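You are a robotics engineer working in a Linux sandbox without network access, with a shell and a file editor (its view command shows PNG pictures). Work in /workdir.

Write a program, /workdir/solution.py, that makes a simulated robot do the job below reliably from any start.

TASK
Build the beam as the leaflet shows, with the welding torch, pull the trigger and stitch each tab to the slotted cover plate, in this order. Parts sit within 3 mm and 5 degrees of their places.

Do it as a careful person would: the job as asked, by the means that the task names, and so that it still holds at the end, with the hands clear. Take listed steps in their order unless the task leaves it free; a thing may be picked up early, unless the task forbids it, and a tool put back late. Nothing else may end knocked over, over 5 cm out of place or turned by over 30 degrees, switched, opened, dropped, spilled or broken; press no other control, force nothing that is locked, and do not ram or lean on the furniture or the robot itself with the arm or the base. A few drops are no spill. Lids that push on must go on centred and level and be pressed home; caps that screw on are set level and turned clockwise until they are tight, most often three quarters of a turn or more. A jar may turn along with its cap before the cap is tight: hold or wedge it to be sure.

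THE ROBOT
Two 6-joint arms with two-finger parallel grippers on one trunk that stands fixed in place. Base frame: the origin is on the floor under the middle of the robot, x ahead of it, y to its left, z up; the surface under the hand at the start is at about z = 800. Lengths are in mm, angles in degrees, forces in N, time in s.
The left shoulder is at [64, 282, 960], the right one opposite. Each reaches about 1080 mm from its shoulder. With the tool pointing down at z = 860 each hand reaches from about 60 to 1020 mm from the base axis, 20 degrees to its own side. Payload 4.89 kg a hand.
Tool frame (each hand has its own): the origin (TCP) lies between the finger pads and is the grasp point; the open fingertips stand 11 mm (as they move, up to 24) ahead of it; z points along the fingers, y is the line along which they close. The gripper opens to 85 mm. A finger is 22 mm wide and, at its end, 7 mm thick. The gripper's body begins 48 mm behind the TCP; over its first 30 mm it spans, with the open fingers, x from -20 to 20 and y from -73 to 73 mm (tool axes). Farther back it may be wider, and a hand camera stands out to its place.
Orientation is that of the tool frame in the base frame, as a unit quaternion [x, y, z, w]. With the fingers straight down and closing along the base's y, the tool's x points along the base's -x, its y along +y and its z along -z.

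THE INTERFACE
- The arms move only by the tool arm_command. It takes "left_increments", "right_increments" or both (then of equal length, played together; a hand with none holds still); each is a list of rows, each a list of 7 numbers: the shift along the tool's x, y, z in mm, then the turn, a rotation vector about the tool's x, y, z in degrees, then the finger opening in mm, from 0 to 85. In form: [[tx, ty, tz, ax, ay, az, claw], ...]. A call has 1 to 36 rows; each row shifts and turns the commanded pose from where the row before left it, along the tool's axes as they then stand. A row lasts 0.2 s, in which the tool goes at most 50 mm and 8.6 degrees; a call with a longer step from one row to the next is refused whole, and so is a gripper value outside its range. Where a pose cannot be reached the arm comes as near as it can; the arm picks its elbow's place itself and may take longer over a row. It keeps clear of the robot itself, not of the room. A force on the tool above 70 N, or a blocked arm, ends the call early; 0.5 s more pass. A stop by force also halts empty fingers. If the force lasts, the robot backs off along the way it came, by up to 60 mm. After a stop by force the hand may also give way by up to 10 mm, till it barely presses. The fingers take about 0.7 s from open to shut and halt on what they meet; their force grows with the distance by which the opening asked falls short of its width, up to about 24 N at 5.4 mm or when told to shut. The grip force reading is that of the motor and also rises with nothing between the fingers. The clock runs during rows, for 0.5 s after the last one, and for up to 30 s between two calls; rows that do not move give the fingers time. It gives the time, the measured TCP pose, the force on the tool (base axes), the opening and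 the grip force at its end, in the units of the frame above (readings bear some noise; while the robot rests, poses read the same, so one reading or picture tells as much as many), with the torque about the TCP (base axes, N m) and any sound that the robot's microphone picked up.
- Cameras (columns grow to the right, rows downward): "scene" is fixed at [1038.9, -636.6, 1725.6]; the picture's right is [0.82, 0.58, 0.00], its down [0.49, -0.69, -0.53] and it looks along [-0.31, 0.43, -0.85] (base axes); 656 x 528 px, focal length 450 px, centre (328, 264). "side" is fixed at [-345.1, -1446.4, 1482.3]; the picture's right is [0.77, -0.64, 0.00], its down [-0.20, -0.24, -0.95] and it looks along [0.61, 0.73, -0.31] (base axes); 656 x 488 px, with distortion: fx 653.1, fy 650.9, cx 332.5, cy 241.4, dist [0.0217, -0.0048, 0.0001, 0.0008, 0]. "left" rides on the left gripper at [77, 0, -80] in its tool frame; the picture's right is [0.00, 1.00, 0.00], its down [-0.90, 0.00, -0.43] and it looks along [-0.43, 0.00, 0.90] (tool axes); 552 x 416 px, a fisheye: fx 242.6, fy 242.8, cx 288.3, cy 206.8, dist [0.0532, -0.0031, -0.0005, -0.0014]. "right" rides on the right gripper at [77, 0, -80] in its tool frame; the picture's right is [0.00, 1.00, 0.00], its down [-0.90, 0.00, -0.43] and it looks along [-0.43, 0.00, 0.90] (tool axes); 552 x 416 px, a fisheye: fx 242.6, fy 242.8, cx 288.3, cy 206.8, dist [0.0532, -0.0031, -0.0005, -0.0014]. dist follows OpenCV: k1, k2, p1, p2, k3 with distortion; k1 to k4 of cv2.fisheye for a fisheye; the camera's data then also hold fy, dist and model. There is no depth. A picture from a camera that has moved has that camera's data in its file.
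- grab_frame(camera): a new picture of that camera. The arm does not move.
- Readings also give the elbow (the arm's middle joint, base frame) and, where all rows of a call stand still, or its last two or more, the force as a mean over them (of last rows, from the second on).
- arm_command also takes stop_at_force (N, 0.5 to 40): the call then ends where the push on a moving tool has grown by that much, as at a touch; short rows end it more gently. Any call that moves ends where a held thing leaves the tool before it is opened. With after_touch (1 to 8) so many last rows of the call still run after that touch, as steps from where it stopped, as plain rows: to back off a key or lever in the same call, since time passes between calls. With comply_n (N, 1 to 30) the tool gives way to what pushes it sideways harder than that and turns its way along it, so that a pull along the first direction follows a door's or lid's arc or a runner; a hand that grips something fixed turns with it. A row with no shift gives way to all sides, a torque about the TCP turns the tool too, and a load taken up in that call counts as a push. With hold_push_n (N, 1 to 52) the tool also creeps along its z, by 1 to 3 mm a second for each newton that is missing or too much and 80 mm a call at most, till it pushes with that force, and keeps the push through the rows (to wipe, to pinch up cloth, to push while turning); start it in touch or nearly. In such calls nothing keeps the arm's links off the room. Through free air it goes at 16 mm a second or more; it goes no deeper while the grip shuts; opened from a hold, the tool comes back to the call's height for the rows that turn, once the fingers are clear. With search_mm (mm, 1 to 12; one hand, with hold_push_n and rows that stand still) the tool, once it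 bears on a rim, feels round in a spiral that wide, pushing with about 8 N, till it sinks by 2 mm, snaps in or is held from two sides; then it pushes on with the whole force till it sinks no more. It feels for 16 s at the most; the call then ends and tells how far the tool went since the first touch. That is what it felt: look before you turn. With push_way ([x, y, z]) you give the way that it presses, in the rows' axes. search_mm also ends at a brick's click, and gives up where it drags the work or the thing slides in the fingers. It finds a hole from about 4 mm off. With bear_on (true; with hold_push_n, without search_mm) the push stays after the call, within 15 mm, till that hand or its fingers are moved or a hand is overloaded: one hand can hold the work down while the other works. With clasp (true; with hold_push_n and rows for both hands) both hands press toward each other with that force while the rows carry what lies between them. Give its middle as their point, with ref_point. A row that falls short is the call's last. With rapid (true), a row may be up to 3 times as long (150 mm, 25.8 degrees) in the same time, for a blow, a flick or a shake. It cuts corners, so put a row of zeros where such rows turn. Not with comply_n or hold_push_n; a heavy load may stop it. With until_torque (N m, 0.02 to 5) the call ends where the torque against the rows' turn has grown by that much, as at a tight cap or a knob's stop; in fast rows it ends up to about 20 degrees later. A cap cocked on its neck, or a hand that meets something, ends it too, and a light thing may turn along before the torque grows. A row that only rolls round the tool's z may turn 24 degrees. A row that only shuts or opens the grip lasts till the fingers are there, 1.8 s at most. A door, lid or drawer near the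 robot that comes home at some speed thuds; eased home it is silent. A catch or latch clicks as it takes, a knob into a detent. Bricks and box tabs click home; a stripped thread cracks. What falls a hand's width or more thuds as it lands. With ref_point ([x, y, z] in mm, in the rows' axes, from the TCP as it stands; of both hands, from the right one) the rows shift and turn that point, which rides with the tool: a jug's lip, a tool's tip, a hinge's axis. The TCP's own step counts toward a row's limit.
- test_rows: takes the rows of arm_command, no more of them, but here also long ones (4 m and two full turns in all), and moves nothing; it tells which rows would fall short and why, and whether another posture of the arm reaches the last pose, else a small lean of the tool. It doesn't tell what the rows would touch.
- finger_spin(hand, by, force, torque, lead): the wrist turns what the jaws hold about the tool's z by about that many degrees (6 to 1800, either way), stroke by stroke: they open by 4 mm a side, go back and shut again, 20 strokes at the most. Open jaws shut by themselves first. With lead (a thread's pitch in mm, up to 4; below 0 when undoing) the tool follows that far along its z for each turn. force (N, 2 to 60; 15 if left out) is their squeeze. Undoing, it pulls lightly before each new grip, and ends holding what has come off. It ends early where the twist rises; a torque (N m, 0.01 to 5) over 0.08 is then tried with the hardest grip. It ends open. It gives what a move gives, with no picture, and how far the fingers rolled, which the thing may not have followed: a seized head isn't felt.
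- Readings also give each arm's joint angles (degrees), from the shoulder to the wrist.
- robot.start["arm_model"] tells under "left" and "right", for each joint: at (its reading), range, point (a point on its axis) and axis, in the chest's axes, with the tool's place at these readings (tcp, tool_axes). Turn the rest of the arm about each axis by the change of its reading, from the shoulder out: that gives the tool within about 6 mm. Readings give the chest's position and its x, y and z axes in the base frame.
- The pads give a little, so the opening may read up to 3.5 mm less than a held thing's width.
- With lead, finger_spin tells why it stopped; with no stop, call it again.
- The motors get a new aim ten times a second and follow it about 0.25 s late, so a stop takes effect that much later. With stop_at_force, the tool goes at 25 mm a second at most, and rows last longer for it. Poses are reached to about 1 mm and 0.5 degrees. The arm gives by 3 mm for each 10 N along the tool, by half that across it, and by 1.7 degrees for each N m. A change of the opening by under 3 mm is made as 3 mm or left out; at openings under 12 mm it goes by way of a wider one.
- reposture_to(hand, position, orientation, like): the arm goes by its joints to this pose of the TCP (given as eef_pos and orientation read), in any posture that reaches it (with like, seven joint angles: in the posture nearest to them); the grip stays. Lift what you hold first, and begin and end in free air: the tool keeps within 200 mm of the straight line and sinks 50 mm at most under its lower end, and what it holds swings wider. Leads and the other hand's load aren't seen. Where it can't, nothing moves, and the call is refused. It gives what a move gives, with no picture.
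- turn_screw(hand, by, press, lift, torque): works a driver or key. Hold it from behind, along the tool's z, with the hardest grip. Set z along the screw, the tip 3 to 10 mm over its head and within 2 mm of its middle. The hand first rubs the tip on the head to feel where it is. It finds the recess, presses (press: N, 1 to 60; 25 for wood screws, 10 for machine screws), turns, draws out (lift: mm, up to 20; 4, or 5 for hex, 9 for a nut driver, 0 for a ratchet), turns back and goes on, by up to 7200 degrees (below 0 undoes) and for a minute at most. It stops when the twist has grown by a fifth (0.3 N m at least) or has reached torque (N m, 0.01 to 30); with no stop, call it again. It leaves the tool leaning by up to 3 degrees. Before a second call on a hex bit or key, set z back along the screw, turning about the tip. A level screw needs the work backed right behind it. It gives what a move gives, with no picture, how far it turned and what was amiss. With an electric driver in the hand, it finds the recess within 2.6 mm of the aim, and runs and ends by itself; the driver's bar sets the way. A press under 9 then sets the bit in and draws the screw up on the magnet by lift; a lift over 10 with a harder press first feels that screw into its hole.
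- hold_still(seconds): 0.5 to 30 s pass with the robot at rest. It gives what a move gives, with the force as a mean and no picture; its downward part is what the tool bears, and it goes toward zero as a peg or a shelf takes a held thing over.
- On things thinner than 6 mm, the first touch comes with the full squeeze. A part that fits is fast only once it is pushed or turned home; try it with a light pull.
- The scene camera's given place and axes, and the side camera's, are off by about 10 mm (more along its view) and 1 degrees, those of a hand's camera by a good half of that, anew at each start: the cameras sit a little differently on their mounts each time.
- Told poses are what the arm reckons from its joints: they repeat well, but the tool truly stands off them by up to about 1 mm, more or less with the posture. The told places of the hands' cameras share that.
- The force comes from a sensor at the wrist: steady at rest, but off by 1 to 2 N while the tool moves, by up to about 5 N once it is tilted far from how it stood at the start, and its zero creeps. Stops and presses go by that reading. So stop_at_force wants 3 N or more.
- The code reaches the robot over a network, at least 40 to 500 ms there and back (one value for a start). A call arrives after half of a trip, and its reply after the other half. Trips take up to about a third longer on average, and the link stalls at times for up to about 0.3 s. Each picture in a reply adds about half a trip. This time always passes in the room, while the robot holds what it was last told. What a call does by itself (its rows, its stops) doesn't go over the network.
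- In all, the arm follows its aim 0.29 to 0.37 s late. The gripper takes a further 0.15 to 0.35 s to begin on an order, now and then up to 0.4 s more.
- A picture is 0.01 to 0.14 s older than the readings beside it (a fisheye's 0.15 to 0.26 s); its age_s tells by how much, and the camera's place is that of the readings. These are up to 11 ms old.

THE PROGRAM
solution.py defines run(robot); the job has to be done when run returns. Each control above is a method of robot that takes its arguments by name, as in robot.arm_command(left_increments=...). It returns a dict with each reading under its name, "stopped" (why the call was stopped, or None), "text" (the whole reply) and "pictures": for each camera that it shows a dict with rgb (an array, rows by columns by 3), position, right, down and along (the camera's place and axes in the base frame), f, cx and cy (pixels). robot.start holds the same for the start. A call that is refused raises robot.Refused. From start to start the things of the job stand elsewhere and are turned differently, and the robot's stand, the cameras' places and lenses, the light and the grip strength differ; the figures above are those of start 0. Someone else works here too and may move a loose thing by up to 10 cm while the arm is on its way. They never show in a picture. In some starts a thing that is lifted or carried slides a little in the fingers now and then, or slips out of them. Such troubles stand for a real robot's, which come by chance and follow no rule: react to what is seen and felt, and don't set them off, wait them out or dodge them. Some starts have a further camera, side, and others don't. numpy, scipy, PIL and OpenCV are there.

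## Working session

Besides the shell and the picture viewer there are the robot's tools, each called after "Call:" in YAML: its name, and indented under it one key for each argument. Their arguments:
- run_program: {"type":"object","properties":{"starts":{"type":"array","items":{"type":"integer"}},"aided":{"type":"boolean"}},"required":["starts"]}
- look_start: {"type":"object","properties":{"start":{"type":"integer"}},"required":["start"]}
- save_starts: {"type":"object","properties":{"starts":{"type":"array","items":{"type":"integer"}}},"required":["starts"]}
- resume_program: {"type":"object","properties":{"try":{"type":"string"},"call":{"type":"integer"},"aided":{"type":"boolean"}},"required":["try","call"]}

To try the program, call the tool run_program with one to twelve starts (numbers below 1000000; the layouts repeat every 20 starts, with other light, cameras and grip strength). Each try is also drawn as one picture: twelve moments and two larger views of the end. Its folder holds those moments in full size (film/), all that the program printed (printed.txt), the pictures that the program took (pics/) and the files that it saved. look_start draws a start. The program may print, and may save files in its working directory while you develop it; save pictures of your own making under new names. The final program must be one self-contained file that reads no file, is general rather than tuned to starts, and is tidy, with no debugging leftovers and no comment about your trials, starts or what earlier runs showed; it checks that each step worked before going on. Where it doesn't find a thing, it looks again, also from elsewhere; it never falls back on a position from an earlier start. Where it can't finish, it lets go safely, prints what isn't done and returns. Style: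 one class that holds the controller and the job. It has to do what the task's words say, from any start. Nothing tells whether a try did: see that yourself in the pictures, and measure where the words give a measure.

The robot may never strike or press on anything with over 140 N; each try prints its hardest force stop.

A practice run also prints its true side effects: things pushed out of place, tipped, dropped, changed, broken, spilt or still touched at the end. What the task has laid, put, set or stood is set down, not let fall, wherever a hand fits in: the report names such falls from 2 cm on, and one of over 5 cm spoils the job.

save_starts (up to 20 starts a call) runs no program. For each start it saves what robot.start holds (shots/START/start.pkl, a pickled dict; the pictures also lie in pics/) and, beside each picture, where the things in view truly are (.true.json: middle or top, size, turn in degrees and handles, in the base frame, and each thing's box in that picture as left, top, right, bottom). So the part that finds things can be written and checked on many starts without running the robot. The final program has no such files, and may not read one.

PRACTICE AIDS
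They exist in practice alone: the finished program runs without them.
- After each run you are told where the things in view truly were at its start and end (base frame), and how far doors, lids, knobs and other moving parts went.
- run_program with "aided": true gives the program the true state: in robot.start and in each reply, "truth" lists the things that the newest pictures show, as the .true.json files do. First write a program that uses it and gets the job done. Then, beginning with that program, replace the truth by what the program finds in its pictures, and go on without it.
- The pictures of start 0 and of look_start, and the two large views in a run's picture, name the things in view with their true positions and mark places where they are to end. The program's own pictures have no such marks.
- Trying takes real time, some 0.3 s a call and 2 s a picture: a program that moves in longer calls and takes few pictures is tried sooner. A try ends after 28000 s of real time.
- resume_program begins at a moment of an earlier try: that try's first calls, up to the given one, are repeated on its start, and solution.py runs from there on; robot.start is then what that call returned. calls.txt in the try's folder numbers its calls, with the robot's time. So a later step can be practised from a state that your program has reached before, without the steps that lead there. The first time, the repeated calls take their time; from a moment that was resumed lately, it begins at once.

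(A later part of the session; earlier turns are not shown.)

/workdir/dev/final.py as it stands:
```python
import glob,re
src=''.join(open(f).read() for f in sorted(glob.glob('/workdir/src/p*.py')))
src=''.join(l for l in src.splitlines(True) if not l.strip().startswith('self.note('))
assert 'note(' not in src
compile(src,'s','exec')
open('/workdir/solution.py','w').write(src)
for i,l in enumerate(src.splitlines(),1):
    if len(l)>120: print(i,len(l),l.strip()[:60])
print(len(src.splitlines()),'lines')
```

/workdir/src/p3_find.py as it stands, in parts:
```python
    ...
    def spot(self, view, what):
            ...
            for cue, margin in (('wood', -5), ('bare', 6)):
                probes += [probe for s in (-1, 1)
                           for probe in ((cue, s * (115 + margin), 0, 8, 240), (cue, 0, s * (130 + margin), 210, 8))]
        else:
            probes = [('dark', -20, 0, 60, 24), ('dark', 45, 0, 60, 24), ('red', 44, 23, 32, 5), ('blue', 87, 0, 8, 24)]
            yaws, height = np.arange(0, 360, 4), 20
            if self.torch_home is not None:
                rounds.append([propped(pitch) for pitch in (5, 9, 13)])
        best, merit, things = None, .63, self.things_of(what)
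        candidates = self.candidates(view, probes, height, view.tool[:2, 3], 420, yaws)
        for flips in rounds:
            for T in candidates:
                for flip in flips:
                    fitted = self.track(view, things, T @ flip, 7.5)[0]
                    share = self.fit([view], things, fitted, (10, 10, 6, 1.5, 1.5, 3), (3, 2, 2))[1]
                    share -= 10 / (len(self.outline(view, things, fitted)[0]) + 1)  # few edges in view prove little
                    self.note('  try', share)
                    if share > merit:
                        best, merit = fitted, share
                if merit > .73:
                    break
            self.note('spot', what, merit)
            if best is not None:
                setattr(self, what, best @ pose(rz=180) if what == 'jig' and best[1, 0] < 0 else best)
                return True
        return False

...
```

```bash
cd /workdir && sed -i 's/best, merit, things = None, .63,/best, merit, things = None, .65,/; s/share -= 10 \/ (len/share -= 8 \/ (len/; s/if merit > .73:/if merit > .74:/' src/p3_find.py && sed -n 55,95p src/p3_find.py && cat src/p3_search.py src/p4_build.py
```

```text
        return [(model, LYING @ at) for model, at in TORCH]

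    def spot(self, view, what):
        """Searches all of this view for the jig, the board or the torch. False if it is not there."""
        rounds, height = [[HERE]], 10
        if what == 'jig':
            probes, yaws = self.rectangle(240, 120), np.arange(0, 180, 4)
            probes += [('dark', x, 0, 100, 100) for x in (-55, 55)] + [('red', x, 0, 25, 60) for x in (-97, 97)]
        elif what == 'board':
            probes, yaws, rounds = self.rectangle(230, 260), np.arange(-90, 90, 4), [[HERE, pose(rz=180)]]
            for cue, margin in (('wood', -5), ('bare', 6)):
                probes += [probe for s in (-1, 1)
                           for probe in ((cue, s * (115 + margin), 0, 8, 240), (cue, 0, s * (130 + margin), 210, 8))]
        else:
            probes = [('dark', -20, 0, 60, 24), ('dark', 45, 0, 60, 24), ('red', 44, 23, 32, 5), ('blue', 87, 0, 8, 24)]
            yaws, height = np.arange(0, 360, 4), 20
            if self.torch_home is not None:
                rounds.append([propped(pitch) for pitch in (5, 9, 13)])
        best, merit, things = None, .65, self.things_of(what)
        candidates = self.candidates(view, probes, height, view.tool[:2, 3], 420, yaws)
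        for flips in rounds:
            for T in candidates:
                for flip in flips:
                    fitted = self.track(view, things, T @ flip, 7.5)[0]
                    share = self.fit([view], things, fitted, (10, 10, 6, 1.5, 1.5, 3), (3, 2, 2))[1]
                    share -= 8 / (len(self.outline(view, things, fitted)[0]) + 1)  # few edges in view prove little
                    self.note('  try', share)
                    if share > merit:
                        best, merit = fitted, share
                if merit > .74:
                    break
            self.note('spot', what, merit)
            if best is not None:
                setattr(self, what, best @ pose(rz=180) if what == 'jig' and best[1, 0] < 0 else best)
                return True
        return False

    def find(self, hand, what):
        """Looks for the jig, the board or the torch from high above, from one place after another."""
        known = getattr(self, what)
        first = vec(650, {'jig': -100, 'board': 170, 'torch': -350}[what]) if known is None else known[:2, 3]

    # ------------------------------------------------------------------ searching for a fallen part

    def edge_volume(self, view, grid):
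        """For each of the directions WAYS and each point of the grid, how well the view shows an unknown edge there."""
        unknown = np.ones(view.rgb.shape[:2], np.float32)
        for what in ('board', 'jig'):
            T = getattr(self, what)
            points, ways = self.outline(view, self.things_of(what), T)
            ends = np.stack([self.project(view, apply(T, points + k * ways)) for k in (-3, 3)], 1)
            cv2.polylines(unknown, np.round(ends).astype(np.int32), False, .3, 3)
        pixels = self.project(view, grid).astype(np.float32)
        soft, flat = cv2.GaussianBlur(view.rgb, (0, 0), 1), pixels.reshape(-1, grid.shape[2], 2)
        gx, gy = (self.sample(cv2.Sobel(soft, -1, *d), flat).reshape(grid.shape) for d in ((1, 0), (0, 1)))
        steps, volume = np.stack(np.gradient(pixels, axis=(2, 1, 0)), -1), []
        for way in WAYS.astype(np.float32):
            x, y = np.split(unit(steps @ way), 2, axis=-1)
            volume.append(np.linalg.norm(gx * y - gy * x, axis=-1) - np.linalg.norm(gx * x + gy * y, axis=-1))
        weight = self.sample(unknown, flat).reshape(grid.shape[:3]) * self.in_picture(view, pixels)
        return np.tanh(np.maximum(volume, 0) / .25) * weight

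    def loose_poses(self, views, part, centre, slope):
        """Likely poses of a part within 80 mm of centre with this slope of its length, a few for each tilt about it."""
        cell, rim, model = 2.5, 44, part.model
        ticks, heights = cell * np.arange(-76, 77), TABLE_Z + cell * np.arange(46)
        grid = np.stack(np.meshgrid(heights, centre[1] + ticks, centre[0] + ticks, indexing='ij')[::-1], -1)
        volume = sum(self.edge_volume(view, grid) for view in views)
        size = len(ticks) - 2 * rim
        for tilt in (-25, -10, 0, 10, 25) if model is COVER else range(-105, 106, 15):
            found = []
            for yaw in range(0, 180, 5 if model is RIB else 2):
                T = pose(rz=yaw) @ pose(ry=slope) @ pose(rx=tilt)
                upper = np.flatnonzero(model.outward @ T[2, :3] > -.4)
                upper = upper[np.linspace(0, len(upper) - 1, 60).astype(int)]
                points = apply(T, model.points[upper])
                corner = vec(*points[:, :2].mean(0), apply(T, model.points)[:, 2].min())
                ways = np.abs(model.ways[upper] @ T[:3, :3].T @ WAYS.T).argmax(1)
                cells = np.round((points - corner) / cell).astype(int) + (rim, rim, 0)
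                levels = min(25, len(heights) - cells[:, 2].max())
                score = sum(volume[way, z:z + levels, y:y + size, x:x + size] for way, (x, y, z) in zip(ways, cells))
                for _ in range(3):
                    z, y, x = np.unravel_index(score.argmax(), score.shape)
                    found.append((score[z, y, x], placed(T, grid[z, rim + y, rim + x] - corner)))
                    score[:, max(0, y - 4):y + 5, max(0, x - 4):x + 5] = 0
            yield from distinct([(score, T) for score, T in found if self.has_room(part, T, 4)], 3)

    def has_room(self, part, T, margin):
        """Whether a part at T would keep out of the table, the board, the jig and the other parts."""
        points = apply(T, part.model.points)
        for what in ('board', 'jig'):
            (base, _), *others = self.things_of(what)
            near = apply(inv(getattr(self, what)), points)
            boxes = base.boxes[:1] if T[2, 2] > .8 else base.boxes
            if ((near[:, None] > boxes[..., 0] + (2, 2, -50)) & (near[:, None] < boxes[..., 1] - margin)).all(2).any():
                return False
            if any(np.linalg.norm(near.mean(0) - apply(at, model.points).mean(0)) < 9 for model, at in others):
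                return False
        return points[:, 2].min() > TABLE_Z - margin

    def fit_loose(self, views, part, T):
        """Fits a part that is roughly at T and may lie any way. Returns its pose and the share of confirmed edges."""
        middle = pose(*part.model.points.mean(0))
        thing, screens = [(part.model, inv(middle))], self.others(part, 'board') + self.others(part, 'jig')
        changes = spread(x=(2, 2), y=(3, 1.5), z=(3, 1.5), rx=(6, 6), ry=(8, 4) if part.model is RIB else (6, 2))
        T = self.best_of(views, thing, T @ middle, changes, 1, screens)
        T, share = self.fit(views, thing, T, (5, 5, 5, 8, 5, 5), (4, 3, 2, 2), screens)
        return T @ inv(middle), share * self.has_room(part, T @ inv(middle), 2)

    def search(self, hand, part):
        """The pose of a part that is not where it should be: looks under the hand, then over the board and the jig."""
        self.rise(hand, 960)
        for spot in [T[:2, 3] for T in (self.measured(hand), self.board, self.jig)]:
            views = [self.look_at(hand, vec(*spot, TABLE_Z + 20), 230, yaw, 0, 85) for yaw in (10, -50, -110)]
            for *offset, slope in ((0, 0, 0), (0, 0, 12), (0, 0, -12), (-70, 70, 0), (70, 70, 0), (-70, -70, 0),
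                                   (70, -70, 0)):
                guesses = [self.board @ part.home, *self.loose_poses(views, part, spot + offset, slope)]
                T, share = max((self.fit_loose(views, part, T) for T in guesses), key=lambda fit: fit[1])
                self.note('search', spot + offset, share, parts_of(T))
                if share > .62:
                    target = vec(*np.clip(T[:2, 3], spot - 60, spot + 60), T[2, 3] + 20)
                    closer = [self.look_at(hand, target, 190, yaw) for yaw in (-130, -75, -20, 35)]
                    T, share = self.fit_loose(views + closer, part, T)
                    self.note('  closer', parts_of(T), share)
                    if share > .7:
                        return T
        raise Trouble(f'a {part.name} is not to be found')

    # ------------------------------------------------------------------ building

    @staticmethod
    def over(T, height):
        """The tool pointing at a part from this height, closing across it, its camera on the robot's side."""
        return T @ pose(z=height, rz=0 if -135 <= heading(T) < 45 else 180) @ DOWN

    def crowding(self, part, goal, width):
        """How much of the fingers, opened round this width at goal, would lie within the things near the part."""
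        half, tip = min(width + 20, 82) / 2, fingertips(width) - 9
        fingers = apply(goal, [(x, side * (half + y), tip - back) for x in np.linspace(-11, 11, 8) for side in (-1, 1)
                               for back in range(0, 40, 3) for y in np.linspace(0, 7.5 + back / 4, 4)])
        inside = False
        for boxes, T in self.others(part, 'board') + self.others(part, 'jig'):
            near = apply(inv(T), fingers)[:, None]
            inside |= ((near > boxes[..., 0] + .5) & (near < boxes[..., 1] - .5)).all(2).any(1)
        return np.sum(inside)

    def grip_on(self, part, T):
        """The grip with the most room on a part that is at T, or the next one each time the fingers were blocked.

        An upright part is taken from above; a fallen one by its ends or, with the tool nearer to plumb, by its long
        edges. Returns the tool's pose, the width between the fingers and how far along the part they are.
        """
        if T[2, 2] > UPRIGHT:
            places = (0, 41, -41) if part.model is COVER else (0,)
            grips = [(self.over(T @ pose(along), part.grip), part.thick, along) for along in places]
        else:
            lean = np.clip(np.degrees(np.arctan2(T[2, 2], T[2, 1])), -15, 15)
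            lower_edge = pose(z=0 if lean > 0 else 40)
            level = T @ lower_edge @ pose(rx=lean) @ inv(lower_edge)
            grips = [(level @ pose(along, fingertips(40) - 8, 20, rx=90), 40, along) for along in (25, -25)]
            if part.model is RIB:
                grips.insert(0, (T @ pose(0, fingertips(70) - 8, 16, rx=90) @ pose(rz=-90), 70, 0))
        self.note('crowding', [int(self.crowding(part, *grip[:2])) for grip in grips], self.blocked)
        return sorted(grips, key=lambda grip: self.crowding(part, *grip[:2]))[self.blocked % len(grips)]

    def hand_for(self, part, lying):
        goals = [self.over(T, 110) for T in (lying, self.jig @ part.place)]
        strain = {hand: max(self.overreach(hand, goal) for goal in goals) for hand in HANDS}
        return 'left' if strain['left'] < max(-10, strain['right']) else 'right'

    def look_beside(self, hand, T, opening):
        """A view of a standing part from a little to one side, so that its face shows."""
        goal = placed(self.over(T, 0), [*T[:2, 3], CARRY_Z])
        aside = goal[:3, 1] * -np.sign(goal[:3, 1] @ vec(1, .5, 0))
        return self.look_from(hand, pose(*35 * aside) @ goal, opening)

    def others(self, part, what):
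        T = getattr(self, what)
        return [(model.boxes, T @ at) for model, at in self.things_of(what)
                if at is not part.place and at is not part.home]

    def locate(self, hand, part):
        """The part's pose in its holder, from a close view."""
        for _ in range(3):
            view = self.look_beside(hand, self.board @ part.home, part.thick + 26)
            if self.refresh(view, 'board'):
                T, share = self.fit([view], [(part.model, HERE)], self.board @ part.home, (2, 1, .3, .3, .3, 1),
                                    (3, 2, 2), self.others(part, 'board'))
                self.note('locate', part.name, parts_of(inv(self.board @ part.home) @ T), share)
                return T if share > .55 else None
            self.find(hand, 'board')
        raise Trouble('the board does not stay in sight')

    def holds(self, hand, width):
        return abs(self.width(hand) - width) < 2.5

    def grasp(self, hand, goal, width):
        """Grips something of this width at goal, or just short of it if the fingertips touch down there."""
        opening = min(width + 20, 82)
        self.go(hand, goal @ pose(z=-40), opening, rest=1)
        self.settle(hand, goal @ pose(z=-40))
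        if self.go(hand, self.shifted(hand, goal), step=10, stop_at_force=6):
            self.note('touch', parts_of(inv(goal) @ self.measured(hand)), self.last[hand + '_force'])
            if np.linalg.norm((goal - self.measured(hand))[:3, 3]) > 7:
                self.blocked += 1
                return False
            self.go(hand, self.measured(hand) @ pose(z=fingertips(opening) - fingertips(width)), rest=1)
        self.grip(hand, 0)
        self.note('grasp', self.width(hand), self.last[hand + '_force'])
        return self.holds(hand, width)

    def pick(self, hand, T, goal, width):
        """Grips the part that is at T and lifts it. Returns its pose in the tool's frame, or None."""
        if self.grasp(hand, goal, width):
            held = inv(self.measured(hand)) @ T
            self.rise(hand, self.aim[hand][2, 3] + 20, step=7)
            if self.holds(hand, width):
                self.rise(hand, CARRY_Z, step=15)
            if self.holds(hand, width):
                return held
        self.release(hand, width)
        return None

    def release(self, hand, width):
        self.grip(hand, min(85, width + 14))
        self.rise(hand, CARRY_Z)

    def turn_up(self, part, T):
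        """Picks a fallen part up by its edges, turns it upright and passes it to the right hand.

        Returns its pose in the right tool's frame, or None.
        """
        T = T if T[2, 1] > 0 else T @ pose(rz=180)
        goal, width, along = self.grip_on(part, T)
        self.park('right')
        unwound = goal @ pose(z=-120, rz=heading(goal @ DOWN) + 25)
        self.go('left', self.reachable('left', unwound))
        wrist = self.last['left_joint angles'][-1]
        wanted = (wrist - heading(goal @ DOWN) - 25 + 180) % 360 - 180
        turn = np.clip(wanted, -WRIST_ROLL, WRIST_ROLL) - wrist
        for _ in range(2):
            self.go('left', self.aim['left'] @ pose(rz=turn / 2))
        askew = goal @ pose(rz=wrist + turn - wanted)
        held = self.pick('left', askew @ inv(goal) @ T, askew, width)
        if held is None:
            return None
        stage = pose(600, 0, 990, rz=65)
        lifted = self.reachable('left', placed(askew, [*askew[:2, 3], 980]))
        for goal in (lifted, lifted @ pose(rz=-turn / 2), pose(600, 60, 1000, rz=-25) @ DOWN, stage @ inv(held)):
            self.go('left', goal, step=20, turn=6)
            if not self.holds('left', width):
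                return None
        stage, thing = stage @ pose(-along), [(part.model, pose(along))]
        for _ in range(3):
            views = [self.look_from('right', self.over(stage, 130), part.thick + 20), self.picture('left')]
            if not self.holds('left', width):
                return None
            T = self.lock_on(views, thing, stage, spread(x=(4, 2), y=(4, 2), z=(4, 2), rx=(16, 4)), 1.5, (4,) * 6)
            T, share = self.fit(views, thing, T, (4,) * 6, (3, 2, 2))
            self.note('stage', parts_of(inv(stage) @ T), share)
            if share > .55 and self.grasp('right', self.over(T, part.grip), part.thick):
                self.grip('left', min(85, width + 20))
                self.go('left', self.aim['left'] @ pose(z=-90), step=20)
                self.park('left')
                return inv(self.measured('right')) @ T @ pose(along)
            self.grip('right', part.thick + 20)
        raise Trouble(f'a {part.name} could not be passed on')

    def in_hand(self, view, part, held):
        """The held part's pose in the tool's frame. Only the cover plate shows how far it has slid."""
        thing, T, slack = [(part.model, HERE)], view.tool @ held, (0, 1, 0, 0, 0, .3)
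        if part.model is COVER:
            T = self.best_of([view], thing, T, [(0, 0, z, 0, 0, 0) for z in np.arange(-9, 2.)], .8)
            slack = (1, 1, 2, 1, 1, .3)
        T, share = self.fit([view], thing, T, slack, (3, 2, 2))
        self.note('in hand', parts_of(inv(view.tool @ held) @ T), share)
        return inv(view.tool) @ T if share > .5 else held

    def seat_pose(self, part, held):
        """The tool's pose with the held part in its place."""
        goals = [self.jig @ part.place @ pose(rz=flip) @ inv(held) for flip in (0, 180)]
        return max(goals, key=lambda goal: goal[:3, 0] @ vec(-1, 1, 0))

    def line_up(self, hand, part, held, clearance):
        """Holds the part just over its place, measuring part and jig in the same picture. None if it is lost."""
        for _ in range(4):
            goal = self.seat_pose(part, held)
            view = self.look_from(hand, placed(goal, [*goal[:2, 3], CARRY_Z]))
            if not self.holds(hand, part.thick):
                return None
            held = self.in_hand(view, part, held)
            if not self.refresh(view, 'jig', [(part.model.boxes, view.tool @ held)]):
                self.find(hand, 'jig')
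                continue
            if np.linalg.norm((self.seat_pose(part, held) - view.tool)[:2, 3]) > 15:
                continue
            self.go(hand, self.shifted(hand, pose(z=clearance) @ self.seat_pose(part, held)), step=12, rest=2)
            view = self.picture(hand)
            if not self.holds(hand, part.thick):
                return None
            held = self.in_hand(view, part, held)
            if self.refresh(view, 'jig', [(part.model.boxes, view.tool @ held)]):
                if np.linalg.norm((self.seat_pose(part, held) - view.tool)[:2, 3]) < 5:
                    return held
            self.rise(hand, CARRY_Z)
        raise Trouble('the jig does not stay in sight')

    def insert(self, hand, part, held):
        """Lowers the part into its place, feeling round for it where it stops short. False if it is lost."""
        for _ in range(3):
            held = self.line_up(hand, part, held, part.entry + 10)
            if held is None:
                return False
            seat, short = self.seat_pose(part, held), part.entry
            for x, y in FEELING:
                if y and short < part.entry - 2.5:
                    continue
                goal = seat @ pose(x, y)
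                self.settle(hand, placed(goal, [*goal[:2, 3], self.measured(hand)[2, 3]]))
                self.go(hand, self.shifted(hand, pose(z=-3) @ goal), step=4, stop_at_force=6)
                short = self.measured(hand)[2, 3] - seat[2, 3]
                self.note('insert', (x, y), round(short, 1), parts_of(inv(goal) @ self.measured(hand)), self.last[hand + '_force'])
                if short < (15 if part.model is RIB else 2.5) or not self.holds(hand, part.thick):
                    return True
                self.go(hand, pose(z=4) @ self.aim[hand], step=5, rest=1)
            if short < part.entry - 2.5:
                self.go(hand, self.shifted(hand, pose(z=-3) @ seat), step=4, stop_at_force=6)
                return True
            self.rise(hand, CARRY_Z, step=10)
        raise Trouble(f'a {part.name} does not go into its place')

    def seated(self, hand, part):
        """The part's pose near its place in the jig, from a close view, or None."""
        place = self.jig @ part.place
        view = self.look_beside(hand, place, None)
        self.refresh(view, 'jig', [(part.model.boxes, place)])
        place, thing, screens = self.jig @ part.place, [(part.model, HERE)], self.others(part, 'jig')
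        changes = [(x, 0, z, 0, 0, 0) for x in (-2, 0, 2) for z in range(43)]
        T = self.best_of([view], thing, place, changes, 1, screens)
        T, share = self.fit([view], thing, T, (2, 1, 3, 2, 2, 1), (3, 2, 2), screens)
        self.note('seated', parts_of(inv(place) @ T), share)
        return T if share > .45 else None

    def in_place(self, part, T):
        points = apply(inv(self.jig @ part.place) @ T, part.model.points)
        return np.abs(np.abs(points) - np.abs(part.model.points)).max() < (5 if part.model is RIB else 2.8)

    def fit_part(self, part):
        """Takes the part from its holder to its place, and from wherever it ends up if that does not work."""
        hand = self.hand_for(part, self.board @ part.home)
        self.park(OTHER[hand])
        T, part.state, self.blocked = self.locate(hand, part), 'loose', 0
        for _ in range(7):
            T = self.search(hand, part) if T is None else T
            if self.in_place(part, T):
                part.state = 'placed'
                return
            if T[2, 2] > UPRIGHT:
                hand = self.hand_for(part, T)
                self.park(OTHER[hand])
                held = self.pick(hand, T, *self.grip_on(part, T)[:2])
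            else:
                held = self.turn_up(part, T)
                hand = 'left' if held is None else 'right'
            T = None
            if held is not None:
                self.blocked = 0
                inserted = self.insert(hand, part, pose(y=-held[1, 3]) @ held)
                self.release(hand, part.thick)
                T = self.seated(hand, part) if inserted else None
        raise Trouble(f'a {part.name} does not go into its place')

    def build(self):
        self.park('left')
        self.calibrate('right')
        self.park('right')
        self.calibrate('left')
        self.find('left', 'board')
        for part in self.parts:
            self.fit_part(part)
```

```bash
cd /workdir && python dev/final.py && cp -r src src_bak_092 && cp solution.py final_092.py && python -m pyflakes solution.py 2>&1 | head; grep -c '' solution.py; grep -n 'note\|pickle\|open(' solution.py | head; awk 'length>120' solution.py | wc -l
```

```text
1340 lines
python3.13: No module named pyflakes
1340
0
```

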